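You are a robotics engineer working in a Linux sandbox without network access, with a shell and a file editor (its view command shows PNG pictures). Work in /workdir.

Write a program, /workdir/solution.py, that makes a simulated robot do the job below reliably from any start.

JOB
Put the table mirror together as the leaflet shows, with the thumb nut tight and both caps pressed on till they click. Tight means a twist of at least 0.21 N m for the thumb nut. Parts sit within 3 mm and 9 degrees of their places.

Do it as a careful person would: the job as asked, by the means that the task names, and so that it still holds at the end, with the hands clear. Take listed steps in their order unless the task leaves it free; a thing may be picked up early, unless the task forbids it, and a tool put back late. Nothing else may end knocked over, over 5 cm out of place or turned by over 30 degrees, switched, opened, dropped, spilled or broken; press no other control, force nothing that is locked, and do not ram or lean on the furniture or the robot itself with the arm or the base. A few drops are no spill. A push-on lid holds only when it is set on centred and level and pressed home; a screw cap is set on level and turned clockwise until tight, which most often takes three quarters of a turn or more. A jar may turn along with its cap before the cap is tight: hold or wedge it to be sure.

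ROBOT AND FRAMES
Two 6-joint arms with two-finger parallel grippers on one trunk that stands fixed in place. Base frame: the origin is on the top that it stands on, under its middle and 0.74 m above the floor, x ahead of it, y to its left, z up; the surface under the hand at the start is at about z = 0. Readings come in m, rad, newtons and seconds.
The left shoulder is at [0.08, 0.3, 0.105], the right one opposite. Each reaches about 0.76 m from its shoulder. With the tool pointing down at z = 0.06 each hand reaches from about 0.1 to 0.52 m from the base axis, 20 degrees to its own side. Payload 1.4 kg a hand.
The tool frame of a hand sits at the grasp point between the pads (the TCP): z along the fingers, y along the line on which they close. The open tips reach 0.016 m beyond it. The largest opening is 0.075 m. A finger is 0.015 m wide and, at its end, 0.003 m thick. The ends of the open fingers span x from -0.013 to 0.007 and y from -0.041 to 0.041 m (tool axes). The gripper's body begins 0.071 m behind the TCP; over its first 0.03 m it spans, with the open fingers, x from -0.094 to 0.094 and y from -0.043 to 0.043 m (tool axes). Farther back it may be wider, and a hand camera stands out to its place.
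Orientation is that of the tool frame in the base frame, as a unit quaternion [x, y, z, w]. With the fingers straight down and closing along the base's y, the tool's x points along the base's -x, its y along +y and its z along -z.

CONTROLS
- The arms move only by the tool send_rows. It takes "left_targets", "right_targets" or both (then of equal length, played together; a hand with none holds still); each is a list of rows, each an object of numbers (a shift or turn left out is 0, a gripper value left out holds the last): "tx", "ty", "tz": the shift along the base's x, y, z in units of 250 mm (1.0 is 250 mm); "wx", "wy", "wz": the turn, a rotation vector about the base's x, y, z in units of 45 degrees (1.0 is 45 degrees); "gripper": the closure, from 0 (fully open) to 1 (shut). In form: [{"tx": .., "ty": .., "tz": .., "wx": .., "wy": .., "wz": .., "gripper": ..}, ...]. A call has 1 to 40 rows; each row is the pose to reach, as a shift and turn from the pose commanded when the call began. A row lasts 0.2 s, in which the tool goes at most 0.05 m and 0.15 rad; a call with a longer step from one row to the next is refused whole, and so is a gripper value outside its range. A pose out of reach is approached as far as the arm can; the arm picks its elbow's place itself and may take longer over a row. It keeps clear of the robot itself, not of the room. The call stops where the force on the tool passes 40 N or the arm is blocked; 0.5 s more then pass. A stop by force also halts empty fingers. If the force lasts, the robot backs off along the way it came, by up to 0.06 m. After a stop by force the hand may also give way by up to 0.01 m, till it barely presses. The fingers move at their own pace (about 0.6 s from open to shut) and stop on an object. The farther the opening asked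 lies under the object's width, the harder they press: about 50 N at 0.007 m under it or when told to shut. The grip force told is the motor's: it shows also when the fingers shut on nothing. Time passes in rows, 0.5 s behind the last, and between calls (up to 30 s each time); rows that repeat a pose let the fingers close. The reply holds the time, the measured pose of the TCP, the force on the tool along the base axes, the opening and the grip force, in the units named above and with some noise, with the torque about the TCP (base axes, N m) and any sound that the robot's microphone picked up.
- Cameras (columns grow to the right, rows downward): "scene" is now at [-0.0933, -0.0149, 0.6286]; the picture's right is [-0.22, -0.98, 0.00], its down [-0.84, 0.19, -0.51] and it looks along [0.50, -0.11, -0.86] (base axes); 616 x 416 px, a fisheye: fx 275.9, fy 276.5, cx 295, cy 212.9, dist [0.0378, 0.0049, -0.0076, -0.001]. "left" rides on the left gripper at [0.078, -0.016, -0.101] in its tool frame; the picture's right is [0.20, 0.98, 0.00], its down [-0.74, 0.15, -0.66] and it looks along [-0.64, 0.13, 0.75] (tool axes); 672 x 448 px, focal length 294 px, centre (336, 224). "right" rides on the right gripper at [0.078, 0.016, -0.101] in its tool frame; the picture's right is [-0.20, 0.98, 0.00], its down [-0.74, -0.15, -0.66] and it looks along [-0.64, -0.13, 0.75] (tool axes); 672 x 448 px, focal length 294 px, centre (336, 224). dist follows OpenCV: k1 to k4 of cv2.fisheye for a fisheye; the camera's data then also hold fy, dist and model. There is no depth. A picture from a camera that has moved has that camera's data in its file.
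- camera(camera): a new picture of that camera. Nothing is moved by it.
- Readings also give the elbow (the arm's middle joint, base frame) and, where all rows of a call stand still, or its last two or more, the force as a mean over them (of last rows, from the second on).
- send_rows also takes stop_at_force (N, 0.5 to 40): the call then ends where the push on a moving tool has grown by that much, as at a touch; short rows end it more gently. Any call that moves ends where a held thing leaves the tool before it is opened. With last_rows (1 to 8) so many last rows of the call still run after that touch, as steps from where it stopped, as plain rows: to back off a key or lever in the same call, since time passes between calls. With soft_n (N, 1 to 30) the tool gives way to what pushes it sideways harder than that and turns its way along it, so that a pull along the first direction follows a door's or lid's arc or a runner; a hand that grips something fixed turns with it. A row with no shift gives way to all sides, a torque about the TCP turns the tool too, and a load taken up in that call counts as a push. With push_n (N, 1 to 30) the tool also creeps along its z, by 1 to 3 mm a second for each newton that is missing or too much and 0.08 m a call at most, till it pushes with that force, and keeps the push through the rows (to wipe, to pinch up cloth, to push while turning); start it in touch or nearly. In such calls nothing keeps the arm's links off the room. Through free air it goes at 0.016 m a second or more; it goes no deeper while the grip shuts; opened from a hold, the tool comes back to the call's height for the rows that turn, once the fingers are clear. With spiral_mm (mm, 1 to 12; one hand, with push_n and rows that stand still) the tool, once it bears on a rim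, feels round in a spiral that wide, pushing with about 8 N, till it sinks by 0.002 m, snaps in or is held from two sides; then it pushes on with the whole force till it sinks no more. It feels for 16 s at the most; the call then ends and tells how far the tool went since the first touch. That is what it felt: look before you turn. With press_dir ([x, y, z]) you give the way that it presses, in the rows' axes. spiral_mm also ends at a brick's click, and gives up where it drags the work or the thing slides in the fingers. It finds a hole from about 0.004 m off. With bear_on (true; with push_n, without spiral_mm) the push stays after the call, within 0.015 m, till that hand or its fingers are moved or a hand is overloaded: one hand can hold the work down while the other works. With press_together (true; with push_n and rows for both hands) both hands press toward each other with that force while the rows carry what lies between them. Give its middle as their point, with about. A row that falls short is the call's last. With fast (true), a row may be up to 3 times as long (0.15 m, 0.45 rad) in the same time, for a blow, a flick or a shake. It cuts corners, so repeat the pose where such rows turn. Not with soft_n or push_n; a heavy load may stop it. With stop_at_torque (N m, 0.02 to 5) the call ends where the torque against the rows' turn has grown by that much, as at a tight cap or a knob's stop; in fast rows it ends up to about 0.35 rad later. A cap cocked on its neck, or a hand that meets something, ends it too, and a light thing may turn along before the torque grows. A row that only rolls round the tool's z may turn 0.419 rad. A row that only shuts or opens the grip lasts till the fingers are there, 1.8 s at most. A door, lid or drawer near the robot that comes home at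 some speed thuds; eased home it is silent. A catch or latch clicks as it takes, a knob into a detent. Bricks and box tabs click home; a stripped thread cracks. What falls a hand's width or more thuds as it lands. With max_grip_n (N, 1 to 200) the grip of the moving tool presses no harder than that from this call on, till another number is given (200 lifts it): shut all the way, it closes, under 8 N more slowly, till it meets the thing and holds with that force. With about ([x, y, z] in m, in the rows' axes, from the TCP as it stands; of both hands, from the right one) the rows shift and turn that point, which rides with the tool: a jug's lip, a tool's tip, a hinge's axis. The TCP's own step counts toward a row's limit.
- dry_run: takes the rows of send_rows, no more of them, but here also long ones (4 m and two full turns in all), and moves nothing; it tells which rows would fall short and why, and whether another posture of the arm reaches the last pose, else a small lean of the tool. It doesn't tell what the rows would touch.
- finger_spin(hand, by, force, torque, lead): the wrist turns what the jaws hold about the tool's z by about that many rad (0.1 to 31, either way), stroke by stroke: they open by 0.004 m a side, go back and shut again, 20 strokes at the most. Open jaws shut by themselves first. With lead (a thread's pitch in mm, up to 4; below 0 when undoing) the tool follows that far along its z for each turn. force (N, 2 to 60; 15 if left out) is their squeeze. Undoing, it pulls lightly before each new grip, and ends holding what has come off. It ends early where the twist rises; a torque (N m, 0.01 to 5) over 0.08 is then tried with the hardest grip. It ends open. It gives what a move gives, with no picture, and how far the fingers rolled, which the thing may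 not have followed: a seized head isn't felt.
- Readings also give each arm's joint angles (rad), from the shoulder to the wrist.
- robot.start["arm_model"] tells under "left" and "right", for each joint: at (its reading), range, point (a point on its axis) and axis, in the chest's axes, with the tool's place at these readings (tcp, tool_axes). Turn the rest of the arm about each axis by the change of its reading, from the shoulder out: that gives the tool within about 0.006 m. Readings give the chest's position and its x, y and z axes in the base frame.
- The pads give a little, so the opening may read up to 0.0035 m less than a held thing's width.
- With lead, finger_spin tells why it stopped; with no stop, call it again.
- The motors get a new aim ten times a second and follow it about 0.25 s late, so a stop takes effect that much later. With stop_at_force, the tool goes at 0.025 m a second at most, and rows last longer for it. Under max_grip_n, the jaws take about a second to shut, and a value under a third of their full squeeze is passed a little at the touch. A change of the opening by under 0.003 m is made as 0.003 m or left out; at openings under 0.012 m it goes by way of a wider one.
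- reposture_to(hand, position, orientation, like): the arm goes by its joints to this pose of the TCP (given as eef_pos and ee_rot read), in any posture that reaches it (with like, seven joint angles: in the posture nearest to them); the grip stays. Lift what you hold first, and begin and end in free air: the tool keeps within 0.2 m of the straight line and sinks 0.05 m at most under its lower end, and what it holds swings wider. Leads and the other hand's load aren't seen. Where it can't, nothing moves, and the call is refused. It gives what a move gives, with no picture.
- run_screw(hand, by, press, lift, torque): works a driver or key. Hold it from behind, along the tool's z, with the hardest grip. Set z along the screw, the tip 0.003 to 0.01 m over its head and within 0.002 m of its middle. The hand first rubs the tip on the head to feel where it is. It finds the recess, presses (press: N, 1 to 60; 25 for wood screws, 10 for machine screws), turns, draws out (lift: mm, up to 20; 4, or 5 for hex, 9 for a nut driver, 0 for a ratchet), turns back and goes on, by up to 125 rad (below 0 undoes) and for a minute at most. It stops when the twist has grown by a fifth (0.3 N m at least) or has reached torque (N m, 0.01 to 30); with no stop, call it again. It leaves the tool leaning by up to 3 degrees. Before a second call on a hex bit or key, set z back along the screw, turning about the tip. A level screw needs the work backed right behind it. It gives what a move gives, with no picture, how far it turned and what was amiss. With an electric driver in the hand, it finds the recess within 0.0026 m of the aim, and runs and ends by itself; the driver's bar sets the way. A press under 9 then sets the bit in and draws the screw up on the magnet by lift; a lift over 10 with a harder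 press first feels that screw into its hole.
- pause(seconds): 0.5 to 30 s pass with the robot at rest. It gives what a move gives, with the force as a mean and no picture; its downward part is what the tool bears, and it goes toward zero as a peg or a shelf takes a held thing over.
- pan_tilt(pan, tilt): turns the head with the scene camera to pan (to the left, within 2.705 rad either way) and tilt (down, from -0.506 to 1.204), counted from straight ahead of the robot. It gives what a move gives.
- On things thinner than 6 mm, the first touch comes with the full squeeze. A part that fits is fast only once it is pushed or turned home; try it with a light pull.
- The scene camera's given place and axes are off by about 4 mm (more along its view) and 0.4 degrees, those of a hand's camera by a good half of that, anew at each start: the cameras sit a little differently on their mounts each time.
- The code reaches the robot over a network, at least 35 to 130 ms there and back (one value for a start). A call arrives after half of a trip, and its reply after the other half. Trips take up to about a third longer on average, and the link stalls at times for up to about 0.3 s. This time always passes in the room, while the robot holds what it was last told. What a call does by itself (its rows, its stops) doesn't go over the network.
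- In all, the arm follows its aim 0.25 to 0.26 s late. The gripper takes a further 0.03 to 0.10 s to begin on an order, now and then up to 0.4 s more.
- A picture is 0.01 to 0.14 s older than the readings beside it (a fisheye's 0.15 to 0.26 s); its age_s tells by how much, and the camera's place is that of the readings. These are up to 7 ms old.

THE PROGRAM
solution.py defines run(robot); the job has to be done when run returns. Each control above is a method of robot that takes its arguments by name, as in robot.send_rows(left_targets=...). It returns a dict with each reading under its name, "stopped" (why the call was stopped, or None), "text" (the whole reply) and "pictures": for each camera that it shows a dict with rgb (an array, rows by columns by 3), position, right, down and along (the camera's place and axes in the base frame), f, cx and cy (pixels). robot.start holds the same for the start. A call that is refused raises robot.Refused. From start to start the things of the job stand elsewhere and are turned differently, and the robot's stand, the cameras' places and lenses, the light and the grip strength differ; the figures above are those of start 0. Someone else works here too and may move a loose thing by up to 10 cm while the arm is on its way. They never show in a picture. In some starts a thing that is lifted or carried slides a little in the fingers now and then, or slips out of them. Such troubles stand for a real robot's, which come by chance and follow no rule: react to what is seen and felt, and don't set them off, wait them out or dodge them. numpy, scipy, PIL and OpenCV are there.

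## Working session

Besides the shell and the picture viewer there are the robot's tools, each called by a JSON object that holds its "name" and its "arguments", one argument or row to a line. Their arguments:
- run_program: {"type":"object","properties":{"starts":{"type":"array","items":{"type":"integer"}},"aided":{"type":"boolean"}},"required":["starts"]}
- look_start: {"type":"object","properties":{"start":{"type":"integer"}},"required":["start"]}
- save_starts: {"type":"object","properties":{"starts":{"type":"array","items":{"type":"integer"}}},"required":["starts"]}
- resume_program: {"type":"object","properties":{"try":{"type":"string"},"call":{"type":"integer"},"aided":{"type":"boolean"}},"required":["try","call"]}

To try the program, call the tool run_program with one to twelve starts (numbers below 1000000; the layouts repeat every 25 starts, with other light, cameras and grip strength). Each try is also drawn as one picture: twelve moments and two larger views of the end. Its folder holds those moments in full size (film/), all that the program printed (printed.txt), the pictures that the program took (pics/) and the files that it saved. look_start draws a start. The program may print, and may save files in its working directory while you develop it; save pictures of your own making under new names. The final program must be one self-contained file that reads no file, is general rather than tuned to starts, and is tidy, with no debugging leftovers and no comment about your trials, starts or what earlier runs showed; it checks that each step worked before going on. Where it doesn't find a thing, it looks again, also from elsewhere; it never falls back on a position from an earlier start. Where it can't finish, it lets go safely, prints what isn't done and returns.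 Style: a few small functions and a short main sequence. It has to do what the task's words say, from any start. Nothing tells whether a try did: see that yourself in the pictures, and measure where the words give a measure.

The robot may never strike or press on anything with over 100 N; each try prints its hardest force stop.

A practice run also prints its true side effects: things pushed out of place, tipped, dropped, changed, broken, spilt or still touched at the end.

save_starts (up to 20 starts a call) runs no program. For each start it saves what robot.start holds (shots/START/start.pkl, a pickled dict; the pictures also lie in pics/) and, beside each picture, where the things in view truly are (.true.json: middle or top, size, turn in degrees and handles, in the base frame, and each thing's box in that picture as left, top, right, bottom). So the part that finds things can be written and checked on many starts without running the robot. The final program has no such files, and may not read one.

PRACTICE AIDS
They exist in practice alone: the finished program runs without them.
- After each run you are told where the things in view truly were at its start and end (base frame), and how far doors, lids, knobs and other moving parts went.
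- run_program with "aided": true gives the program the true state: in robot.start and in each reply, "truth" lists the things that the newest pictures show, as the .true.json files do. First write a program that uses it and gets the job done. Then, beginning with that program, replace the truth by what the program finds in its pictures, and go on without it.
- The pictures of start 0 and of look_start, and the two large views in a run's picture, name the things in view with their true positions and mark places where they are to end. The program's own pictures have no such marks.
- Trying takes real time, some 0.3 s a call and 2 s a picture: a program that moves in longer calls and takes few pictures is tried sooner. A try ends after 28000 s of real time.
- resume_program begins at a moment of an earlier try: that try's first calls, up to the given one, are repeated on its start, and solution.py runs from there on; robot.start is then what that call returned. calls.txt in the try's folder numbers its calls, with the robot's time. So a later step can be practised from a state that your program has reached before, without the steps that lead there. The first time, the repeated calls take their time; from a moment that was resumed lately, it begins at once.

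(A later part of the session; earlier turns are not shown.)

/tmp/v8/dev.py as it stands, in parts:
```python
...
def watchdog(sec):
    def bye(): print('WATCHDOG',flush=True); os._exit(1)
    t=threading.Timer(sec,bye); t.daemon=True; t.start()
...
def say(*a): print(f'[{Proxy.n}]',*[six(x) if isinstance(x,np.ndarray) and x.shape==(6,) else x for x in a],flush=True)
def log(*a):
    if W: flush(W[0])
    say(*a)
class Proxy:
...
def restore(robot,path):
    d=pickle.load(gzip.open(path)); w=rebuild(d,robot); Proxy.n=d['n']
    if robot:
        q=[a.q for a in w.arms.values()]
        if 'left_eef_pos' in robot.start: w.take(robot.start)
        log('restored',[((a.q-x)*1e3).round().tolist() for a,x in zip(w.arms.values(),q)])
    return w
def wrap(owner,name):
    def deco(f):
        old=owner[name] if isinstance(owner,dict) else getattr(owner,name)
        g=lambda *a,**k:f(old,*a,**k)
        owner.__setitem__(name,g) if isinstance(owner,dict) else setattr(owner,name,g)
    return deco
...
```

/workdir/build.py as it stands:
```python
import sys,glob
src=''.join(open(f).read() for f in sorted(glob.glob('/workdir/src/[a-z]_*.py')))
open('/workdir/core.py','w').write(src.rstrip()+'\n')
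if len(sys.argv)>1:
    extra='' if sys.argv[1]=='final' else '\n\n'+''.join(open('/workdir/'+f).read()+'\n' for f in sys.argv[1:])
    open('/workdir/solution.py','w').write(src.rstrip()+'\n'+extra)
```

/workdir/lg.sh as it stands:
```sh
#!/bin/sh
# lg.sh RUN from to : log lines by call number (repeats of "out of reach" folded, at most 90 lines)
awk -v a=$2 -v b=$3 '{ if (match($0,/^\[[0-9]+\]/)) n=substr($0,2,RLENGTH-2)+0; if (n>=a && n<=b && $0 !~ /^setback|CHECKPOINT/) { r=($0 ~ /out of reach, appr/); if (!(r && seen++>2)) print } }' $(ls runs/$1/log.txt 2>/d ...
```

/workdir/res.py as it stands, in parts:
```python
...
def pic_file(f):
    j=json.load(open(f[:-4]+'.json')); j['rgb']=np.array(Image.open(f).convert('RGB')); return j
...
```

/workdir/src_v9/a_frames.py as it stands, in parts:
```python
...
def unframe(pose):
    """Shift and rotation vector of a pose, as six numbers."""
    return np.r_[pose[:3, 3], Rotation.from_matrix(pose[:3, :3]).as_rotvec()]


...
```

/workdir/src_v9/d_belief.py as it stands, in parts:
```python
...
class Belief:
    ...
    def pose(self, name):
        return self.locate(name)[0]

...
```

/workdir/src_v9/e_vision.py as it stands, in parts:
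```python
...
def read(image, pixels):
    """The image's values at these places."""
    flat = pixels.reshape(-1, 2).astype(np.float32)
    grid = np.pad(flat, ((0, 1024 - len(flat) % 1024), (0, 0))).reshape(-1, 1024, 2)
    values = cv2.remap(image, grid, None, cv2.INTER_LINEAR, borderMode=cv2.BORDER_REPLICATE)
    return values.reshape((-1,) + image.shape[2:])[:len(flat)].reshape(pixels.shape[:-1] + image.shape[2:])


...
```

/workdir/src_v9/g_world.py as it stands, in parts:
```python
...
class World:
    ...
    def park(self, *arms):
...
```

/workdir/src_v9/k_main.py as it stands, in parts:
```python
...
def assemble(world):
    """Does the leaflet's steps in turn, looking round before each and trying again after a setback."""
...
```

```bash
cd /workdir && cat src/j_skills.py src/k_main.py
```

```text
# ---------------------------------------------------------------- handling

EXITS = np.array([(0, 0, -1), (0.6, 0, -0.8), (1, 0, -0.2), (-0.6, 0, -0.8)])
SUNK = {"crossbar": 4, "nut": 9, "cap": 6.3}  # a part is in once it is less than so many mm over its seat; else 5
AIMS = {"cap": (-0.4, -1.8, 1.1, -3), "mirror": (0, 2, -2, 0)}  # mm along the crossbar, which the camera judges worst
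POKES = np.array([spin(yaw * DEG) @ spin(roll * DEG, X) @ spin(np.pi - pitch * DEG, Y)
                  for yaw in range(0, 360, 15) for roll in (-25, 0, 25) for pitch in (-30, -15, 0, 20, 35, 47)])
NUDGE = 45 * MM
COARSE, FAIR = spread([2.5, 2.5, 2], [2, 2, 3]), spread([1.6, 1.2, 1.2], [1.5, 1.5, 2.5])


def ranked(costs):
    """Where the finite costs are, the lowest first."""
    return np.argsort(costs, None)[:np.isfinite(costs).sum()]


def choices(world, name, costs):
    """Arms and styles of grasp by rising effort; after setbacks, in a somewhat shuffled order."""
    for k in ranked(costs + world.rng.uniform(0, 0.3 * max(world.setbacks - 1, 0), costs.shape))[:30]:
        yield world.arms[SIDES[k // costs.shape[1]]], k % costs.shape[1]
    if world.belief.parent[name] is None:
        world.unsure.add(name)
    raise Trouble(f"the {name} is out of reach")


def clear_way(room, arm, start, end, name):
    """Whether the hand, open for a part, can go straight from one pose to another."""
    return room.free(arm, arm.solve(line(start, end, 0.008)), 0, gape(name), other=PARK).all()


def doorways(world, arm, tool, name):
    """Poses from which the open hand can go straight to a grasp, and to which it can withdraw."""
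    room, exits = Room(world, world.poses()), np.r_[EXITS, [tool[2, :3]]]
    doors = tool @ frame(np.vstack([exits * depth for depth in (0.04, 0.055, 0.07, 0.085, 0.1, 0.03)]))
    for margin in (12 * MM, 6 * MM, 2 * MM):
        for door in doors[room.free(arm, arm.solve(doors), margin, [0, gape(name), OPEN], other=PARK)]:
            if clear_way(room, arm, tool, door, name):
                yield door


def way_in(world, arm, name, holds):
    """The easiest of these tool poses in a part's frame to which there is a free way, and its doorway; or None."""
    pose = world.belief.pose(name)
    costs = effort(arm, name, pose, holds, lift_for(world, name), Room(world, world.poses(name)))
    return next(((holds[k], door) for k in ranked(costs) for door in doorways(world, arm, pose @ holds[k], name)), None)


def withdraw(world, arm, name):
    """Opens the fingers and draws the hand back from a part."""
    world.grip(arm, gape(name))
    tool = world.belief.pose(arm.side)
    world.glide(arm, next(doorways(world, arm, tool, name), tool @ frame(-Z * 0.03)))


def seize(world, arm, name):
    """Shuts the fingers, and makes sure that they have the part."""
    world.grip(arm, 0)
    if not -4 < arm.opening / MM - WIDTH[world.handle(name)] < 5:
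        world.unsure.add(name)
        withdraw(world, arm, name)
        raise Trouble(f"the fingers have missed the {name}")


def raised(arm, tool, lift):
    """The pose so far above another, with as much to spare as the arm's reach allows."""
    poses = frame(np.outer(lift + np.array([0, 5, 10, 15]) * MM, Z)) @ tool
    return poses[(arm.room_to_move(arm.solve(poses[1:])) > 0.05).sum()]


def correct(world, arm, goal, strain):
    """Moves the tool a little. Gives how far such moves have added up in vain, and stops before that is a hard push."""
    before = norm(world.offset(arm.side, goal)[:3])
    world.glide(arm, goal)
    strain = (strain + arm.solve(goal) - arm.angles()) * (norm(world.offset(arm.side, goal)[:3]) > 0.75 * before)
    if norm(arm.jacobian(arm.q)[:3] @ strain) > 15 * MM:
        arm.pressed = strain
        arm.snags.append(arm.angles())
        raise Trouble(f"the {arm.side} hand is blocked")
    return strain


def steer(world, arm, mover, goal, tolerance, *needed):
    """Looks and corrects till the tool or its load is at the goal, a function that gives the pose."""
    strain = np.zeros(6)
    for looks in range(6):
        if arm.held:
            world.unsettle(arm.held, 1)
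        world.look(arm, *needed)
        seen = world.belief.pose(mover)
        for attempt in range(6):
            if (abs(world.offset(mover, goal())) < tolerance * (1 + 0.2 * attempt)).all():
                if not attempt or norm(world.offset(mover, seen)[:2]) < looks * tolerance[0]:
                    return
                break
            strain = correct(world, arm, goal() @ world.belief.relate(mover, arm.side)[0], strain)
    raise Trouble(f"the {arm.side} hand does not get to its place")


def reach_for(world, arm, name, holds):
    """Brings the open fingers round a part, in the easiest of these tool poses in its frame."""
    belief = world.belief
    for attempt in range(3):
        way = way_in(world, arm, name, holds)
        if way is None:
            raise Trouble(f"no free way to the {name}")
        hold, door = way
        if attempt and clear_way(Room(world, world.poses()), arm, belief.pose(arm.side), belief.pose(name) @ hold, name):
            break
        world.approach(arm, arm.solve(door), gape(name))
        world.look(arm, name)
    world.glide(arm, frame(Z * MM) @ belief.pose(name) @ hold)
    steer(world, arm, arm.side, lambda: belief.pose(name) @ hold, FAIR, name)
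    return hold


def squaring(name, hold):
    """How a part swings between the closing pads till its flats lie on them."""
    flats = GRASPS[kind(name)][0, :, :3, 1] @ hold[:3, :3]
    turn = np.cross(flats[flats[:, 1].argmax()], Y) * (kind(name) in ("column", "nut", "cap"))
    return PADS @ frame(turn=turn) @ inv(PADS)


def pick(world, name, costs):
    """Takes a part and lifts it clear."""
    belief, styles = world.belief, styles_of(world, name)
    arm, style = next((arm, k) for arm, k in choices(world, name, costs) if way_in(world, arm, name, styles[k]))
    hold, lift = reach_for(world, arm, name, styles[style]), lift_for(world, name)
    world.handled.add(name)
    seize(world, arm, name)
    arm.held, swing = name, squaring(name, hold)
    belief.attach(name, arm.side)
    belief.value[name], hold = swing @ belief.value[name], hold @ inv(swing)
    belief.loosen(name, spread([0.7, 2, 0.7], [3, 1, 3]), hold)
    belief.insist(name, arm.side, hold, spread([9, 0.2, 9], [0.5, 9, 0.5]))
    world.glide(arm, raised(arm, belief.pose(arm.side), lift), pace=0.008)
    world.unsettle(name, 2)
    world.look(arm, name)
    return arm


def carry_effort(world, arm, poses, lift, room=None):
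    """Effort of bringing the held part to these poses as it is held, for each turn that it allows."""
    return effort(arm, arm.held, poses[..., None, :, :], turns(arm.held) @ inv(world.belief.value[arm.held]), lift, room)


def bring(world, arm, pose, lift):
    """Carries the held part to above a pose."""
    costs = carry_effort(world, arm, pose, lift, Room(world, world.poses(arm.held)))
    costs = np.minimum(costs, carry_effort(world, arm, pose, lift) + 2 * BLIND)
    if np.isinf(costs.min()):
        raise Trouble(f"the place for the {arm.held} is out of reach")
    tool = pose @ turns(arm.held)[costs.argmin()] @ inv(world.belief.value[arm.held])
    world.approach(arm, arm.solve(raised(arm, tool, lift)))


def lower(world, arm, goal, way, lag):
    """Lowers the held part bit by bit till it lags so far behind, then eases off."""
    belief, height = world.belief, way + 2 * MM
    tool = goal @ inv(belief.value[arm.held])
    while height > -2.5 * MM and belief.pose(arm.held)[2, 3] - goal[2, 3] < height + lag:
        height = max(height - (4 if height > way - 5 * MM else 10) * MM, -3 * MM)
        world.glide(arm, frame(Z * height) @ tool, pace=0.004, press=True)
    world.glide(arm, belief.pose(arm.side))


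def release(world, arm, parent, pose):
    """Lets go of the held part, which should come to rest at this pose, withdraws and looks at it."""
    name, arm.held = arm.held, None
    world.last_seen[name] = pose[:3, 3]
    if parent:
        world.mount(name, parent, inv(world.belief.pose(parent)) @ pose)
    else:
        world.put(name, pose)
    withdraw(world, arm, name)
    world.look(arm, name)


def set_down(world, arm, spot, rest):
    """Lets go of the held part at one pose on the table, from which it should settle into the other."""
    name = arm.held

    def goal():
        return turned_like(spot, world.belief.pose(name), name)

    bring(world, arm, spot, HOVER)
    steer(world, arm, name, lambda: frame(Z * 8 * MM) @ goal(), COARSE, name)
    lower(world, arm, goal(), 6 * MM, 3 * MM)
    release(world, arm, None, rest)


def insert(world, arm, parent, place, way):
    """Puts the held part into its place, a function that gives the pose, from so far above."""
    name, bases, sunk = arm.held, world.belief.lineage(parent), SUNK.get(kind(arm.held), 5)
    fine = spread([0.7, 0.7, 1.6], [1, 1, 0.7 * MM / shape_of(name).radius / DEG])

    def goal():
        return turned_like(place() @ frame(X * aim * MM), world.belief.pose(name), name)

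    def is_in():
        error = world.offset(name, goal())
        return norm(error[:2]) < 6 * MM and error[2] < sunk * MM and norm(error[3:5]) < 8 * DEG

    bring(world, arm, place(), way + HOVER)
    for aim in AIMS.get(kind(name), (0, 0, 0)):
        world.jostle(0.5)
        steer(world, arm, name, lambda: frame(Z * (way + 3 * MM)) @ goal(), fine, bases[-1], parent, name)
        lower(world, arm, goal(), way, 5 * MM)
        if not is_in():
            if kind(name) not in AIMS:
                world.command(arm, [{}] * 3, push_n=5, spiral_mm=4, press_dir=[0, 0, -1])
            world.jostle(3)
            world.unsettle(name, 3)
            world.look(arm, bases[-1], parent, name)
        if is_in():
            world.jostle(1)
            return release(world, arm, parent, frame(Z * REST.get(kind(name), 0)) @ place())
        error = world.offset(name, goal())
        world.rise(arm, max(way + HOVER + shape_of(name).radius * norm(error[3:5]) - error[2], 3 * MM))
    raise Trouble(f"the {name} does not go into its place")


def halfway(world, arm, seats=None):
    """Where to let go of the held part and how it then rests, to be taken on to where these efforts apply."""
    name, room, options = arm.held, Room(world, world.poses(arm.held)), [(np.inf,)]
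    ways, spare = RESTS[kind(name)]

    def total(places, loose, rest, room=None):
        onward = efforts(world, name, places @ rest, HOVER, room)
        onward = 0 if seats is None else np.minimum(least(onward + seats), least(onward) + 3 * RELAY)
        return carry_effort(world, arm, places @ loose, HOVER, room).min(-1) + onward

    for (tip, yaw), tilt in itertools.product(ways, sorted({0, spare, -spare}, key=abs)):
        loose, rest = resting(name, tip + tilt, yaw), resting(name, tip, yaw)
        places = spots(world, name, room, np.arange(0, 360 if tip or tilt else 360 / shape_of(name).symmetry, 30), rest)
        places = world.rng.permutation(places[np.isfinite(carry_effort(world, arm, places @ loose, HOVER)).any(-1)])[:600]
        if len(places) and min(option[0] for option in options) > 3 * RELAY:
            places = places[np.argsort(total(places, loose, rest))[:80]]
            costs = total(places, loose, rest, room) + tip / 90 + abs(tilt) / 15
            options.append((costs.min(), places[costs.argmin()] @ loose, places[costs.argmin()] @ rest))
    cost, *poses = min(options, key=lambda option: option[0])
    if np.isinf(cost):
        raise Trouble(f"no free spot for the {name}")
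    return poses


def fetch(world, step):
    """Gets a part into a grasp that suits its seat, setting it down on the way where need be."""
    lift, lean = SEATS[step][3] * MM + HOVER, {"nut": 25, "mirror": 60, "post": 55}.get(kind(step), 48) * DEG
    for _ in range(5):
        room = Room(world, world.poses(step))
        seats = seat_efforts(world, step, seat(world, step), room)
        if np.isinf(seats).all():
            raise Trouble(f"the seat of the {step} is out of reach")
        onward = np.minimum(seats, least(seats) + (np.inf if step == "mirror" else 1.5 * RELAY))
        arm = world.holder() or pick(world, step, pick_efforts(world, step, world.poses(), thorough=True) + onward)
        if step == "mirror" or (-world.belief.value[step][2, 2] > np.cos(lean)
                                and carry_effort(world, arm, seat(world, step), lift, room).min() < least(seats) + 2 * RELAY):
            return arm
        set_down(world, arm, *halfway(world, arm, seats))
    raise Trouble(f"no grasp of the {step} suits its seat")


def sweeps(arm, starts, way, room, beside):
    """Of these poses behind a part, those that the shut hand can come to and push on from, with their doorways."""
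    tools = np.stack([starts @ frame(-Z * 0.04), starts, frame(way / 2) @ starts, frame(way) @ starts], 1)
    for k, (space, margin) in enumerate(((room, 6 * MM), (room, MM), (beside, MM), (beside, MM))):
        tools = tools[arm.room_to_move(arm.solve(tools[:, k])) > 0.08]
        if len(tools):
            tools = tools[space.free(arm, arm.solve(tools[:, k]), margin, 0, other=PARK)]
    return tools[:, :2]


def nudges(world, name):
    """Ways to push a part to where it can be taken: the effort, the arm, its doorway and start, and the push."""
    poses = world.poses()
    hull, rooms = carry(poses[name], shape_of(name).hull), (Room(world, poses), Room(world, world.poses(name)))
    middle, pokes = hull.mean(0) * [1, 1, 0], POKES @ frame(-TIP.max(0) * Z)
    pokes[:, 2, 3] += 4 * MM - carry(pokes, TIP)[..., 2].min(1)
    for way in ring(1, 0):
        cost = least(pick_efforts(world, name, {**poses, name: frame(way * NUDGE) @ poses[name]}))
        if np.isfinite(cost) and (rooms[1].above((hull + way * NUDGE) * [1, 1, 0], np.array(0.0)) >= 0).all():
            behind, across = middle + way * (((hull - middle) @ way).min() - 0.014), np.cross(Z, way)
            for arm, aside in itertools.product(world.arms.values(), (0, -0.3, 0.3)):
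                starts, push = frame(behind + across * aside * np.ptp(hull @ across)) @ pokes, way * (NUDGE + 0.012)
                for door, start in sweeps(arm, starts, push, *rooms):
                    yield cost + 9 * abs(aside) + 2 * start[2, 2] + world.rng.uniform(0, 2), arm, door, start, push


def nudge(world, name):
    """Pushes a part out of an awkward place with the shut fingertips, if there is a way, and finds it again."""
    for _, arm, door, start, push in sorted(nudges(world, name), key=lambda option: option[0])[:1]:
        behind = inv(world.belief.pose(name)) @ start
        world.approach(arm, arm.solve(door), 0)
        steer(world, arm, arm.side, lambda: world.belief.pose(name) @ behind, COARSE)
        world.handled.add(name)
        world.last_seen[name], world.guesses = world.belief.pose(name)[:3, 3] + push, []
        world.lose(name)
        world.glide(arm, frame(push) @ world.belief.pose(arm.side), pace=0.004)
        world.glide(arm, world.belief.pose(arm.side) @ frame(-Z * 0.04))
        search(world)


# ---------------------------------------------------------------- fastening

TWIST = 0.34  # N m beyond the arm's own friction: safely tight, and well short of stripping the thread
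PITCH = 1 * MM / (2 * np.pi)
FINGERTIPS = np.concatenate(grasps("cap", 18, (0, 30, 60), (0, 15, 25, 35, 45), back=6.5)) @ frame(-X * 5 * MM)


def over_nut(world, yaws):
    """Tool poses that hold the nut, with the tips clear of the crossbar, when it is turned to these angles in the room."""
    middle = world.belief.pose("foot")[:3, 3] + Z * (world.belief.value["nut"][2, 3] + 2 * MM)
    return frame(middle, np.multiply.outer(yaws, Z)) @ GRASPS["nut"][0, 0]


def plan_stroke(world):
    """The arm, the angles at which its clockwise stroke begins and ends, and where its wrist is unrolled."""
    yaws, room, options = np.arange(0, 720, 15) * DEG, Room(world, world.poses("nut")), []
    for side, arm in world.arms.items():
        tools = over_nut(world, yaws)
        costs, rolls = effort(arm, "nut", tools, frame(), HOVER, room), abs(arm.solve(tools)[:, 5])
        for first, count in itertools.product(range(24), (4, 6, 8, 10, 12)):
            span = slice(first, first + count + 1)
            options.append((costs[span].mean() + rolls[span].min() - 0.1 * count, side,
                            yaws[first + count], yaws[first], yaws[span][rolls[span].argmin()]))
    cost, side, *angles = min(options)
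    if np.isinf(cost):
        raise Trouble("no hand can turn the nut")
    return world.arms[side], *angles


def on_flats(world, yaw):
    """The nearest angle at which the pads lie on flats of the nut."""
    return yaw + (unframe(world.belief.pose("nut"))[5] - yaw + 15 * DEG) % (30 * DEG) - 15 * DEG


def swivel(world, arm, start, end, push=0, pace=0.12, **options):
    """Turns the hand about the nut's axis while pushing down. Gives the reply."""
    path = arm.solve(over_nut(world, np.linspace(start, end, 2 + int(abs(end - start) / pace))[1:]))
    return world.follow(arm, [angles + arm.give(angles, push) for angles in path], press=push > 0, **options)


def swivel_back(world, arm, start, end):
    """Turns the open hand back round the nut, and evens out its height."""
    swivel(world, arm, start, end)
    for _ in range(3):
        if abs(world.offset(arm.side, over_nut(world, end))[2]) > 1.3 * MM:
            swivel(world, arm, end, end)


def let_go_of_nut(world, arm, start):
    """Opens the fingers after a turn that began at this angle. Gives the angle at which it ended."""
    belief, near = world.belief, start - np.pi / 2
    yaw = near - world.offset(arm.side, over_nut(world, near))[5]
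    height = max(belief.value["nut"][2, 3] + (yaw - start) * PITCH, seat_on_parent("nut")[2, 3])
    world.mount("nut", "foot", frame(Z * height, Z * (yaw - unframe(belief.pose("foot"))[5])))
    swivel(world, arm, yaw, yaw, opening=gape("nut"))
    belief.loosen("foot", spread([1, 1, 0], [0, 0, 3]))
    world.unsettle("crossbar", 1)
    return yaw


def run_down(world, arm, start, end, wary):
    """Turns the nut till the twist rises, if wary in pieces, as the foot may turn along. Gives whether it rose."""
    push, pace = (8, 0.07) if wary else (4, 0.12)
    swivel(world, arm, start, start, push)
    stops = np.linspace(start, end, 2 + wary * int((start - end) / (30 * DEG)))
    for piece in zip(stops, stops[1:]):
        reply = swivel(world, arm, *piece, push, pace, stop_at_torque=0.2)
        if reply["stopped"] or reply[arm.side + "_moment"][2] > 0.19:
            return True
    return False


def cinch(world, arm, start, yaw):
    """Turns the nut in small steps while feeling the twist. Gives the last angle and whether it is tight."""
    def step(k, push):
        return swivel(world, arm, yaw - 2 * DEG * (k - 1), yaw - 2 * DEG * k, push)[arm.side + "_moment"][2]

    swivel_back(world, arm, start, yaw + 10 * DEG)
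    friction = np.mean([step(k, 0) for k in range(-4, 1)][1:])
    world.grip(arm, 0)
    for k in range(24):
        twist = step(k, min(6 + 0.6 * k, 14)) - friction
        if twist > TWIST or k > 7 and twist < 0.08:
            break
    return let_go_of_nut(world, arm, yaw), twist > TWIST


def tighten(world):
    """Runs the nut down stroke by stroke, and tightens it."""
    def above_seat():
        return world.offset("nut", seat(world, "nut"))[2]

    arm, first, last, unrolled = plan_stroke(world)
    yaw = on_flats(world, first - 10 * DEG)
    reach_for(world, arm, "nut", inv(world.belief.pose("nut")) @ over_nut(world, np.array([yaw])))
    for stroke in range(int(10 * 2 * np.pi / (first - last))):
        seize(world, arm, "nut")
        stopped = run_down(world, arm, yaw, last, above_seat() < 1.7 * MM)
        yaw, tight = let_go_of_nut(world, arm, yaw), False
        if stopped or stroke % 3 == 0:
            world.look(arm, "foot", "nut")
        if stopped and above_seat() < 3 * MM:
            yaw, tight = cinch(world, arm, yaw, on_flats(world, unrolled + 10 * DEG))
        if tight:
            withdraw(world, arm, "nut")
            return world.look(arm, "foot")
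        end, yaw = yaw, on_flats(world, first - 10 * DEG)
        swivel_back(world, arm, end, yaw)
    raise Trouble("the nut does not get tight")


def press_home(world, name):
    """Presses a cap down with the shut fingers till it clicks."""
    belief, room = world.belief, Room(world, world.poses(name))
    costs = np.array([effort(arm, name, belief.pose(name), FINGERTIPS, 2 * HOVER, room) for arm in world.arms.values()])
    parked = [[norm(arm.angles() - PARK) < 0.1] for arm in world.arms.values()]
    arm, k = next(choices(world, name, costs + 0.3 * np.array(parked)))
    world.approach(arm, arm.solve(frame(Z * 2 * HOVER) @ belief.pose(name) @ FINGERTIPS[k]), 0)
    steer(world, arm, arm.side, lambda: frame(Z * 5 * MM) @ belief.pose(name) @ FINGERTIPS[k], FAIR, "foot", name)
    touch = belief.pose(name) @ FINGERTIPS[k]
    world.glide(arm, frame(-Z * 2 * MM) @ touch, pace=0.003, press=True)
    for force in range(7, 36, 4):
        if not world.clicked:
            world.follow(arm, [arm.solve(touch) + arm.give(arm.solve(touch), force)], press=True)
    world.follow(arm, [arm.solve(touch)])
    world.rise(arm, 2 * HOVER)
    world.jostle(1)
    if not world.clicked:
        world.unsure.add(name)
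        raise Trouble(f"the {name} has not clicked")


# ---------------------------------------------------------------- the job

def put_away(world):
    """Puts a held part back in its stand or on the table."""
    arm = world.holder()
    if arm and arm.held in STORED:
        stand, pose = STORED[arm.held]
        insert(world, arm, stand, lambda: world.belief.pose(stand) @ pose, DEPTH[stand] * MM)
    elif arm:
        set_down(world, arm, *halfway(world, arm))


def place_foot(world):
    """Stands the foot where the work that is left can be reached, or else that up to the nut."""
    put_away(world)
    steps, poses = [step for step in SEATS if step not in world.done], world.poses()
    site = choose_site(world, steps)
    if site is None and "nut" in steps:
        site = choose_site(world, steps[:steps.index("nut") + 1])
    if site is None or np.allclose(site, poses["foot"]):
        return
    if np.allclose(site[:2, 3], poses["foot"][:2, 3]):
        return world.put("foot", site)
    costs = pick_efforts(world, "foot", poses) + pick_efforts(world, "foot", {**poses, "foot": site})
    set_down(world, pick(world, "foot", costs), site, site)


def is_seated(world, step):
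    """Whether a part sits on its seat, but for the way that fastening takes it down."""
    above, upright = world.offset(step, seat(world, step))[2], world.belief.pose(step)[2, 2] > np.cos(8 * DEG)
    return (world.belief.parent[step] == SEATS[step][0] and above < REST.get(kind(step), 0) + 3.5 * MM
            and (upright or step == "mirror"))


def fit_part(world, step):
    """Puts a part on its seat, and fastens it if it is the nut or a cap. One that keeps failing is moved first."""
    anew = world.setbacks % 3 == 2
    if world.holder() and (anew or world.holder().held != step):
        put_away(world)
    elif world.setbacks in (3, 5, 7, 9) and world.belief.parent[step] is None:
        nudge(world, step)
    if not is_seated(world, step) or anew and kind(step) == "cap":
        insert(world, fetch(world, step), SEATS[step][0], lambda: seat(world, step), SEATS[step][3] * MM)
    if not is_seated(world, step):
        raise Trouble(f"the {step} does not sit right")
    if step == "nut":
        tighten(world)
    if kind(step) == "cap" and not world.clicked:
        press_home(world, step)


def assemble(world):
    """Does the leaflet's steps in turn, looking round before each and trying again after a setback."""
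    for _ in range(60):
        left = [step for step in STEPS if step not in world.done]
        if not left or world.setbacks > 11:
            return
        try:
            search(world)
            step = next(step for step in STEPS if step not in world.done)
            if step == "foot" or step in ("column", "post 1", "mirror") and not world.holder() and not is_seated(world, step):
                place_foot(world)
            if step != "foot":
                fit_part(world, step)
            world.done.add(step)
            world.setbacks, world.clicked, world.guesses = 0, False, []
            print(f"done: {step}")
        except (Trouble, world.robot.Refused) as trouble:
            world.setbacks += 1
            print(f"setback: {trouble}")


def run(robot):
    world = World(robot)
    for stage in (wake_up, survey, assemble, put_away, World.park):
        try:
            stage(world)
        except (Trouble, robot.Refused) as trouble:
            print(f"setback: {trouble}")
    left = [step for step in STEPS if step not in world.done]
    print("not done: " + ", ".join(left) if left else "the mirror is assembled")
```

```bash
cd /workdir && cat res.py && cat dev.py && cat X.py && ls runs/042_start402 | head -40 && tail -5 runs/042_start402/calls.txt && nproc
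```

```text
import json,glob
from PIL import Image
def pic_file(f):
    j=json.load(open(f[:-4]+'.json')); j['rgb']=np.array(Image.open(f).convert('RGB')); return j
def resume(robot,run,n):
    with open(f'/workdir/runs/{run}/looks.pkl','rb') as f:
        while True:
            d=pickle.load(f)
            if d['n']==n: break
    P=Proxy(robot); w=rebuild(d,P); Proxy.n=n; W[:]=[w]
    P.start={'pictures':{c:pic_file(f'/workdir/runs/{run}/pics/000_{c}.png') for c in('left','right','scene')}}
    return w,d['camera']
def side_posture(world,arm,point,across):
    room,rng,options=Room(world,world.poses()),world.rng,[]
    aims=point-arm.pivots[0]
    angles=rng.uniform([-0.9,-0.9,0.4,-1.0,0.9,-1.6],[0.9,1,2.4,0.3,2.2,1.6],(6000,6))
    angles[:,0]+=np.arctan2(aims[1],aims[0])*arm.axes[0,2]; angles[:,3]+=np.pi-angles[:,1]-angles[:,2]
    p=carry(inv(arm.tool_at(angles)@arm.mount),point[None])[:,0]; cam=(arm.tool_at(angles)@arm.mount)[:,:3,3]
    d=norm(p,axis=1); ok=(d>0.12)&(d<0.3)&(p[:,2]>0.75*d)
    angles,cam,d=angles[ok],cam[ok],d[ok]
    score=norm(np.cross((point-cam)/d[:,None],across),axis=1)/d
    view=View(arm.side+' camera',world.robot.start['pictures'][arm.side])
    free=room.free(arm,angles,0.02,OPEN)
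    for k in np.argsort(-score*free)[:60]:
        world.arrange(view,angles[k])
        if free[k]: options.append((score[k]*view.visible(carry(inv(view.pose),point+ring(0.014,0.004,8))).mean(),k))
    s,k=max(options); say('side posture',s,d[k],cam[k],angles[k],len(options)); return angles[k]
import pickle,time,threading,os,sys,gzip
np.set_printoptions(precision=2,suppress=True,linewidth=170)
def truth_objs(truth):
    out={}; posts=[]; cnt={}
    for t in truth:
        n=t['name'].split()[-1]; c=np.array(t['centre'],float); R=Z*t['yaw']*DEG
        if n!='mirror': c[2]=0.008 if n=='post' else 0
        else: c[2]=0.080; out['rack']=frame([c[0],c[1],0],R)
        if n=='post': posts.append(c); Rp=R
        if n in('post','cap'): cnt[n]=cnt.get(n,0)+1; n=f'{n} {cnt[n]}'
        out[n]=frame(c,R)
    if len(posts)==2: out['holder']=frame([*np.mean(posts,0)[:2],0],Rp)
    return out
def overlay(view,names=None,sc=2,extra={}):
    im=cv2.resize(view.rgb.astype(np.uint8),None,fx=sc,fy=sc,interpolation=cv2.INTER_CUBIC)
    for n,T in {**view.things,**extra}.items():
        if n.split()[0] in('palm','finger','stand') or (names and n not in names): continue
        P,N,rim=view.outline(n,T)[:3]
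        for u,r in zip(view.project(carry(T,P)),rim):
            x,y=((u+0.5)*sc-0.5).round().astype(int); cv2.rectangle(im,(x,y),(x+(sc>2),y+(sc>2)),(0,255,0) if r else (255,0,255),-1)
    return im
def from_truth(w,things,noise=None):
    for n,T in truth_objs(things).items():
        if n in STORED: continue
        sy=shape_of(n).symmetry; w.put(n,T,spread([3,3,0.1],[0.1,0.1,{12:10,4:30}.get(sy,3)])); w.missing.discard(n); w.places.append(T[:3,3])
T00=time.time(); W=[]; WALL=collections.Counter(); SAVE=[False]
def watchdog(sec):
    def bye(): print('WATCHDOG',flush=True); os._exit(1)
    t=threading.Timer(sec,bye); t.daemon=True; t.start()
def six(x): return '['+' '.join(f'{v:.1f}' for v in x*np.r_[[1e3]*3,[1/DEG]*3])+']'
import builtins
def print(*a,**k):
    if SAVE[0]:
        with open('log.txt','a') as o: builtins.print(*a,file=o)
    t=' '.join(map(str,a))
    if not SAVE[0] or re.match(r'not done|the mirror is|WATCH|.\d+. (end|TROUBLE|REFUSED)',t): builtins.print(re.sub(r'@.*|{.*','',t)[:90] if SAVE[0] else t,flush=True)
def say(*a): print(f'[{Proxy.n}]',*[six(x) if isinstance(x,np.ndarray) and x.shape==(6,) else x for x in a],flush=True)
def log(*a):
    if W: flush(W[0])
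    say(*a)
class Proxy:
    n=0; pics=0; truth=None
    def __init__(s,robot): s.r=robot; s.start=robot.start; s.Refused=robot.Refused
    def __getattr__(s,k):
        f=getattr(s.r,k)
        def g(**kw):
            t0=time.time(); Proxy.n+=1
            try: o=f(**kw)
            except s.Refused as e: log('REFUSED',str(e)[:300]); raise
            WALL[k]+=time.time()-t0; WALL['n '+k]+=1
            if k=='camera': Proxy.truth=o.get('truth'); Proxy.pics+=1
            else: s.last=o
            t=o.get('text','')
            if k not in('camera','dry_run'):
                extra=[l for l in t.split('\n') if l and not re.match(r'(t|left_.*|right_.*|chest.*|head.*|truth.*):',l) and 'joints allow' not in l and 'stops so far' not in l]
                if o.get('stopped') or extra: log(k,'STOP' if o.get('stopped') else '',' | '.join(extra)[:400])
            return o
        return g
def state(w):
    b=w.belief
    return dict(n=Proxy.n,b=(b.value,b.parent,b.rows,b.cov),w={k:v for k,v in w.__dict__.items() if k not in('robot','belief','arms','last_view','extra','grip')},arms={s:{k:v for k,v in a.__dict__.items() if k!='belief'} for s,a in w.arms.items()})
def checkpoint(w,label,**extra):
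    if SAVE[0]: pickle.dump({**state(w),**extra},gzip.open(f'ck_{Proxy.n:03d}.pkl','wb',1)); log('CHECKPOINT',label,f'{time.time()-T00:.0f}s')
def rebuild(d,robot=None):
    w=World.__new__(World); w.__dict__.update(d['w']); w.robot=robot; b=w.belief=Belief(); b.value,b.parent,b.rows,b.cov=d['b']; w.arms={}
    for s,v in d['arms'].items(): a=Arm.__new__(Arm); a.__dict__.update(v); a.belief=b; w.arms[s]=b.arms[s]=a; a.__dict__.setdefault('snags',[]); a.__dict__.setdefault('refuge',a.q)
    w.__dict__.setdefault('guesses',[]); w.__dict__.setdefault('last_seen',{})
    w.extra=d; return w
def restore(robot,path):
    d=pickle.load(gzip.open(path)); w=rebuild(d,robot); Proxy.n=d['n']
    if robot:
        q=[a.q for a in w.arms.values()]
        if 'left_eef_pos' in robot.start: w.take(robot.start)
        log('restored',[((a.q-x)*1e3).round().tolist() for a,x in zip(w.arms.values(),q)])
    return w
def wrap(owner,name):
    def deco(f):
        old=owner[name] if isinstance(owner,dict) else getattr(owner,name)
        g=lambda *a,**k:f(old,*a,**k)
        owner.__setitem__(name,g) if isinstance(owner,dict) else setattr(owner,name,g)
    return deco
G=globals(); FITS=[]
def short(n): return n[:3]+(n[-1] if ' ' in n else '')
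@wrap(World,'seek')
def _(f,w,view,name,near):
    r=f(w,view,name,near)
    if r is not near: view.near=f'{near.share*99:.0f}>{norm((r.pose-near.pose)[:3,3])*1e3:.0f}mm>'
    return r
@wrap(World,'measure')
def _(f,w,view,name,*a):
    view.near=None; r=f(w,view,name,*a); fit=view.fits[name]
    if r is not None: view.notes=getattr(view,'notes',[])+[f"{'' if r else '!'}{short(name)} {view.near or ''}{fit.share*99:.0f}/{fit.count:.0f}"+('' if r or name not in view.things else f' p{view.presence(name):.1f}')]
    return r
def truth_error(w,name,truth):
    if name not in w.poses() or name in FIXED: return ''
    P=w.belief.pose(name); pts=shape_of(name).points; c=carry(P,(pts.min(0)+pts.max(0))[None]/2)[0]
    ts=[t for t in truth if t['name'].split()[-1]==kind(name)]
    if not ts: return ''
    t=min(ts,key=lambda t:norm(t['centre']-c)); e=(c-t['centre'])*1e3; arc=360/shape_of(name).symmetry
    dy=(np.degrees(np.arctan2(P[1,0],P[0,0]))-t['yaw']+arc/2)%arc-arc/2
    return f"{short(name)}({e[0]:.0f},{e[1]:.0f},{e[2]:.0f} y{dy:.0f} t{np.degrees(np.arccos(min(P[2,2],1))):.0f}/{t['tilt']})"
def flush(w):
    v=w.__dict__.pop('last_view',None)
    if v is not None:
        e=' '.join(filter(None,[truth_error(w,n,v.truth) for n in getattr(v,'needed',[])])) if v.truth else ''
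        print(f'[{v.n}] look',v.camera[0],' '.join(getattr(v,'notes',[])),'|',e,flush=True)
@wrap(World,'view')
def _(f,w,*a):
    flush(w); v=w.last_view=f(w,*a); v.n=Proxy.n; v.truth=Proxy.truth; W[:]=[w]
    if SAVE[0]:
        with open('looks.pkl','ab') as o: pickle.dump({**state(w),'camera':a[0],'pic':Proxy.pics,'truth':Proxy.truth},o)
    return v
@wrap(World,'look')
def _(f,w,arm,*needed):
    try: return f(w,arm,*needed)
    finally:
        if hasattr(w,'last_view'): w.last_view.needed=list(dict.fromkeys(needed)); flush(w)
@wrap(G,'best_guess')
def _(f,w,view,name):
    s,T=f(w,view,name)
    if s>0.4: say('guess',view.camera[0],name,round(s,2),'' if T is None else f'{T[:2,3]} up{T[2,2]:.0f}')
    return s,T
@wrap(G,'search')
def _(f,w):
    checkpoint(w,next((s for s in STEPS if s not in w.done),'')); return f(w)
@wrap(G,'steer')
def _(f,w,arm,mover,goal,*a):
    n=Proxy.n; f(w,arm,mover,goal,*a); log('steered',mover,w.offset(mover,goal()),Proxy.n-n,'calls')
@wrap(G,'lower')
def _(f,w,arm,goal,way,lag):
    f(w,arm,goal,way,lag); log('lowered',arm.held,w.offset(arm.held,goal))
@wrap(G,'choices')
def _(f,w,name,costs):
    for arm,k in f(w,name,costs): log('choice',arm.side,k,f'{costs[SIDES.index(arm.side),k]:.1f}'); yield arm,k
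@wrap(G,'seize')
def _(f,w,arm,name):
    g=w.grip
    def grip(a,o):
        g(a,o)
        if o==0 and not -4<a.opening/MM-WIDTH[w.handle(name)]<5: log('shut at',a.opening*1e3)
    w.grip=grip
    try: f(w,arm,name)
    finally: del w.grip
@wrap(World,'back_off')
def _(f,w,arm):
    log('NO ROUTE, rising'); return f(w,arm)
@wrap(G,'reach_for')
def _(f,w,arm,name,holds):
    w.hold=h=f(w,arm,name,holds); log('at',name,f'pitch {np.degrees(np.arcsin(-h[2,0])):.0f} roll {np.degrees(np.arcsin(h[2,1])):.0f} up {h[2,2]:.1f}'); return h
@wrap(G,'pick')
def _(f,w,name,costs):
    arm=f(w,name,costs); log('in hand',name,unframe(w.belief.value[name]@w.hold),f'w{arm.opening*1e3:.1f}'); return arm
@wrap(G,'release')
def _(f,w,arm,parent,pose):
    name=arm.held; f(w,arm,parent,pose); log('released',name,parent,w.offset(name,pose))
@wrap(G,'choose_site')
def _(f,w,steps):
    t=time.process_time(); s=f(w,steps); log('site','none' if s is None else 'stay' if np.allclose(s,w.belief.pose('foot')) else unframe(s),len(steps),f'{time.process_time()-t:.0f}s',' '.join(EFF[:1]+sorted(EFF,key=float)[:1])); EFF.clear(); return s
EFF=[]
@wrap(G,'site_effort')
def _(f,*a):
    c=f(*a); EFF.append(f'{c:.1f}'); return c
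@wrap(G,'halfway')
def _(f,w,*a):
    s=f(w,*a); log('halfway',unframe(s[0]),unframe(s[1])); return s
@wrap(G,'let_go_of_nut')
def _(f,w,arm,start):
    y=f(w,arm,start); log('stroke',f'{(y-start)/DEG:.0f}',f"z{w.offset('nut',seat(w,'nut'))[2]*1e3:.1f}",'M',*MOM); MOM.clear(); return y
MOM=[]
@wrap(G,'swivel')
def _(f,w,arm,start,end,*a,**k):
    r=f(w,arm,start,end,*a,**k)
    if end<start: MOM.append(r[arm.side+'_moment'][2])
    return r
@wrap(Trouble,'__init__')
def _(f,s,*a):
    import traceback; f(s,*a); log('TROUBLE',*a,'@','>'.join(x.name for x in traceback.extract_stack() if x.name not in('_','<lambda>','<module>'))[-90:])
@wrap(G,'run')
def _(f,robot):
    watchdog(2400); SAVE[0]=True; f(Proxy(robot)); log('end',f'{time.time()-T00:.0f}s cpu {time.process_time():.0f}',{k:round(v) for k,v in WALL.items()})
exec(open('/workdir/res.py').read())
def tr(tag):
    say(tag,' '.join(f"{t['name'].split()[-1][:3]} z{t['centre'][2]} y{t['yaw']:.0f}" for t in Proxy.truth or [] if t['name'].split()[-1] in('foot','nut','crossbar')))
CNT=[0]
def run(robot):
    watchdog(900); w,cam=resume(robot,'034_start278',238); arm=w.arms['right']; o=w.arms['left']
    w.look(arm,'foot','nut'); tr('start')
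    first,last,unrolled=495*DEG,315*DEG,405*DEG
    yaw=last-w.offset(arm.side,over_nut(w,last))[5]
    def snap(tag):
        w.robot.camera(camera='right'); r=w.robot.last if hasattr(w.robot,'last') else {}
        T=w.belief.pose('right'); c=w.belief.pose('crossbar'); tips=carry(inv(c)@T,np.array([[0.002,s*arm.opening/2,0.0147] for s in(1,-1)]))*1e3
        tr(f"{tag} tip z {tips[:,2].round(1)-9.5} az {np.degrees(np.arctan2(tips[0,1],tips[0,0])):.0f} w{arm.opening*1e3:.0f} M{r['right_moment'][2]:.2f} F{r['right_ft_force'][2]:.0f}")
    @wrap(G,'swivel')
    def _(f,w,arm,start,end,*a,**k):
        r=f(w,arm,start,end,*a,**k)
        CNT[0]+=1
        if abs(end-start)>0.6 or end==start or CNT[0]%3==0: snap(f'sw {(end-start)/DEG:.0f} {a[:1]}')
        return r
    for stroke in range(4):
        end,yaw=yaw,on_flats(w,first-10*DEG); swivel_back(w,arm,end,yaw)
        seize(w,arm,'nut'); snap('seized')
        stopped=run_down(w,arm,yaw,last,True)
        yaw=let_go_of_nut(w,arm,yaw)
        if stopped:
            yaw,tight=cinch(w,arm,yaw,on_flats(w,unrolled+10*DEG))
            if tight: break
calls.txt
ck_017.pkl
ck_047.pkl
ck_074.pkl
ck_077.pkl
ck_091.pkl
ck_143.pkl
ck_171.pkl
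ck_197.pkl
ck_354.pkl
ck_377.pkl
ck_401.pkl
ck_425.pkl
ck_440.pkl
ck_447.pkl
ck_448.pkl
ck_449.pkl
ck_450.pkl
ck_451.pkl
ck_452.pkl
ck_453.pkl
ck_454.pkl
ck_455.pkl
ck_456.pkl
film
film.png
log.txt
looks.pkl
pics
printed.txt
solution.py
454 1029.4 s camera
455 1030.0 s camera
456 1030.7 s camera
457 1031.3 s camera
458 1035.6 s send_rows
2
```

```bash
cd /workdir && export OMP_NUM_THREADS=1 && python build.py && (timeout 400 python mock.py "[5,14]" > /tmp/mock_a.txt 2>&1 &) ; sed -n 440,452p runs/042_start402/calls.txt | cut -c1-160; grep -n "setback\|done:" runs/042_start402/printed.txt | head -30
```

```text
440 1011.8 s send_rows
441 1013.3 s send_rows
442 1017.5 s send_rows
443 1017.6 s camera
444 1019.3 s camera
445 1019.5 s camera
446 1023.8 s send_rows
447 1023.9 s camera
448 1025.5 s camera
449 1026.1 s camera
450 1026.7 s camera
451 1027.5 s camera
452 1028.1 s camera
17:not done: cap 1, cap 2
```

```bash
cd /workdir && cat > X.py <<'EOF'
exec(open('/workdir/res.py').read())
RUN,CK='042_start402',447
def run(robot):
    watchdog(420); P=Proxy(robot); w=restore(P,f'/workdir/runs/{RUN}/ck_{CK:03d}.pkl'); W[:]=[w]
    P.start={'pictures':{c:pic_file(f'/workdir/runs/{RUN}/pics/000_{c}.png') for c in('left','right','scene')}}
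    say('setbacks',w.setbacks,w.done); w.setbacks=3; SAVE[0]=True
    @wrap(G,'nudge')
    def _(f,w,name):
        log('NUDGE',name,unframe(w.belief.pose(name))); f(w,name); log('NUDGED',name,unframe(w.belief.pose(name)))
    assemble(w); w.park(); log('end',w.done)
EOF
python build.py dev.py X.py; ./lg.sh 042_start402 425 458 170 40
```

```text
[425] look r pos2 84/120 cro 99/61 mir 74/108 hol 88/46 | mir(7,-1,0 y-1 t1/0)
[425] released mirror crossbar [0.1 1.1 0.5 0.2 0.7 0.1]
done: mirror
[426] look s foo 71/64 cro 95/54 !pos2 65/29 p0.9 pos1 87/34 rac 87/28 !hol 65/46 p0.7 !nut 60/26 p0.0 cap2 93/17 | 
[426] choice left 2 3.2
[429] look l cap1 88/154 cap2 94/94 | cap1(6,-3,-0 y-1 t0/0)
[431] look l cap1 86/166 cap2 92/92 | cap1(6,-3,-0 y-1 t0/0)
[434] look l rac 99/15 cap1 80/170 cap2 93/91 | cap1(6,-3,-0 y-1 t0/0)
[435] steered left [-1.3 0.7 1.0 -0.2 -0.2 -0.1] 5 calls
[435] at cap 1 pitch 30 roll 0 up -0.9
[438] look l cap1 93/118 cap2 89/101 | cap1(7,-3,-0 y-0 t1/0)
[438] in hand cap 1 [0.5 0.1 -0.6 -0.1 0.6 0.0] w21.6
[439] DROPPING cap 1 [131.7 124.9 276.9 -17.8 -9.5 2.0]
[440] send_rows  heard: thud
[440] TROUBLE the cap 1 has slipped out of the fingers @ fit_part>insert>bring>approach>travel>command
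[443] guess s cap 1 0.71 [0.16 0.11] up-0
[443] look s foo 78/65 cro 86/54 !pos2 65/37 p0.9 !pos1 62/36 p0.9 rac 73>2mm>84/146 !hol 66/46 p0.7 col 81/16 !nut 70/26 p0.0 cap2 92/27 cap1 96/30 | 
[444] look l  | 
[445] look r  | 
[447] look l pos1 87/85 foo 92/147 hol 90/67 col 78/28 cap1 81/84 nut 88/13 cap1 80/79 | 
[447] TROUBLE the cap 1 is out of reach @ fit_part>fetch>pick><genexpr>>choices
[448] look s foo 71/65 cro 81/48 !pos2 63/38 p0.9 pos1 73/36 rac 79/152 !hol 58/45 p0.7 col 81/16 cap1 96/34 !nut 67/26 p0.0 cap2 92/27 | 
[448] TROUBLE the cap 1 is out of reach @ fit_part>fetch>pick><genexpr>>choices
[449] look s foo 73/65 cro 78/49 !pos2 67/36 p0.9 pos1 72/36 rac 79/152 !hol 64/45 p0.7 cap1 96/33 !nut 68/26 p0.0 cap2 92/27 | 
[449] TROUBLE the cap 1 is out of reach @ fit_part>fetch>pick><genexpr>>choices
[450] look s foo 72/65 cro 79/51 !pos2 61/38 p0.9 pos1 73/36 rac 80/151 !hol 63/45 p0.8 cap1 96/33 !nut 65/26 p0.0 cap2 92/27 | 
[450] TROUBLE the cap 1 is out of reach @ fit_part>fetch>pick><genexpr>>choices
[451] look s foo 76/65 cro 78/51 !pos2 65/38 p0.9 pos1 74/35 rac 80/151 !hol 62/45 p0.8 col 82/16 cap1 96/33 !nut 66/26 p0.0 cap2 92/27 | 
[451] TROUBLE the cap 1 is out of reach @ fit_part>fetch>pick><genexpr>>choices
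[452] look s foo 74/64 cro 76/50 !pos2 65/36 p0.9 pos1 74/35 rac 80/151 !hol 62/45 p0.7 cap1 96/33 !nut 63/26 p0.0 cap2 92/27 | 
[452] TROUBLE the cap 1 is out of reach @ fit_part>fetch>pick><genexpr>>choices
[453] look s foo 74/64 cro 74/49 pos2 71/36 pos1 74/35 rac 82/150 !hol 61/45 p0.7 col 80/16 cap1 96/33 !nut 70/26 p0.0 cap2 92/27 | 
[453] TROUBLE the cap 1 is out of reach @ fit_part>fetch>pick><genexpr>>choices
[454] look s foo 76/64 cro 79/49 !pos2 63/38 p0.9 pos1 72/33 rac 80/150 !hol 58/45 p0.7 col 82/16 cap1 96/33 !nut 68/26 p0.0 cap2 92/27 | 
[454] TROUBLE the cap 1 is out of reach @ fit_part>fetch>pick><genexpr>>choices
[455] look s foo 76/64 cro 76/49 !pos2 65/36 p0.9 pos1 87/33 rac 79/151 !hol 60/45 p0.7 cap1 84/33 !nut 65/26 p0.0 cap2 92/27 | 
[455] TROUBLE the cap 1 is out of reach @ fit_part>fetch>pick><genexpr>>choices
[456] look s foo 76/64 cro 80/49 !pos2 64/36 p0.9 pos1 85/33 rac 80/151 !hol 50/45 p0.7 cap1 96/33 !nut 65/26 p0.0 cap2 92/27 | 
[456] TROUBLE the cap 1 is out of reach @ fit_part>fetch>pick><genexpr>>choices
[457] look s foo 74/64 cro 78/49 !pos2 63/36 p0.9 pos1 87/33 rac 81/151 !hol 62/45 p0.7 col 84/16 cap1 96/33 !nut 69/26 p0.0 cap2 92/27 | 
```

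{"name": "resume_program", "arguments": {
  "try": "042_start402",
  "call": 447,
  "aided": true
}}

```text
start 402: the program crashed; ended at 1301 s after 120 calls; force stops 0; side effects: none; picture: runs/043_start402/film.png
truly, at the start (base frame, m): mirror foot middle [0.428, -0.299, 0.044], turned -106.0 degrees; cream column middle [0.24, -0.042, 0.025], turned 159.0 degrees; crossbar middle [0.221, 0.217, 0.016], turned 149.0 degrees; forked post middle [0.243, 0.105, 0.059], turned -45.0 degrees; forked post middle [0.289, 0.059, 0.059], turned -45.0 degrees; round mirror middle [0.591, -0.243, 0.08], turned -45.0 degrees; thumb nut middle [0.335, -0.178, 0.008], turned -111.0 degrees; post cap middle [0.371, -0.069, 0.009], turned -74.0 degrees; post cap middle [0.542, -0.1, 0.009], turned 49.0 degrees; leaflet middle [0.58, 0.092, 0.133], turned -42.0 degrees
truly, at the end (base frame, m): mirror foot middle [0.139, 0.018, 0.044], turned 85.0 degrees; cream column middle [0.14, 0.018, 0.041], turned -15.0 degrees; crossbar middle [0.139, 0.018, 0.082], turned 85.0 degrees; forked post middle [0.133, -0.062, 0.127], turned -94.0 degrees; forked post middle [0.146, 0.097, 0.127], turned -94.0 degrees; round mirror middle [0.139, 0.018, 0.162], turned 85.0 degrees; thumb nut middle [0.139, 0.018, 0.083], turned -121.0 degrees; post cap middle [0.146, 0.097, 0.179], turned 86.0 degrees; post cap middle [0.133, -0.062, 0.18], turned 87.0 degrees; leaflet middle [0.58, 0.092, 0.133], turned -42.0 degrees
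[447] restored [[-1.0, 1.0, -0.0, -1.0, -0.0, -1.0], [-0.0, -1.0, 1.0, -0.0, -0.0, -0.0]]
[447] setbacks 2 {'foot', 'crossbar', 'post 1', 'mirror', 'post 2', 'column', 'nut'}
[453] TROUBLE the left arm was stopped 
[457] TROUBLE no free way for the left arm 
[483] TROUBLE the cap 1 is not where it should be 
WATCHDOG
```

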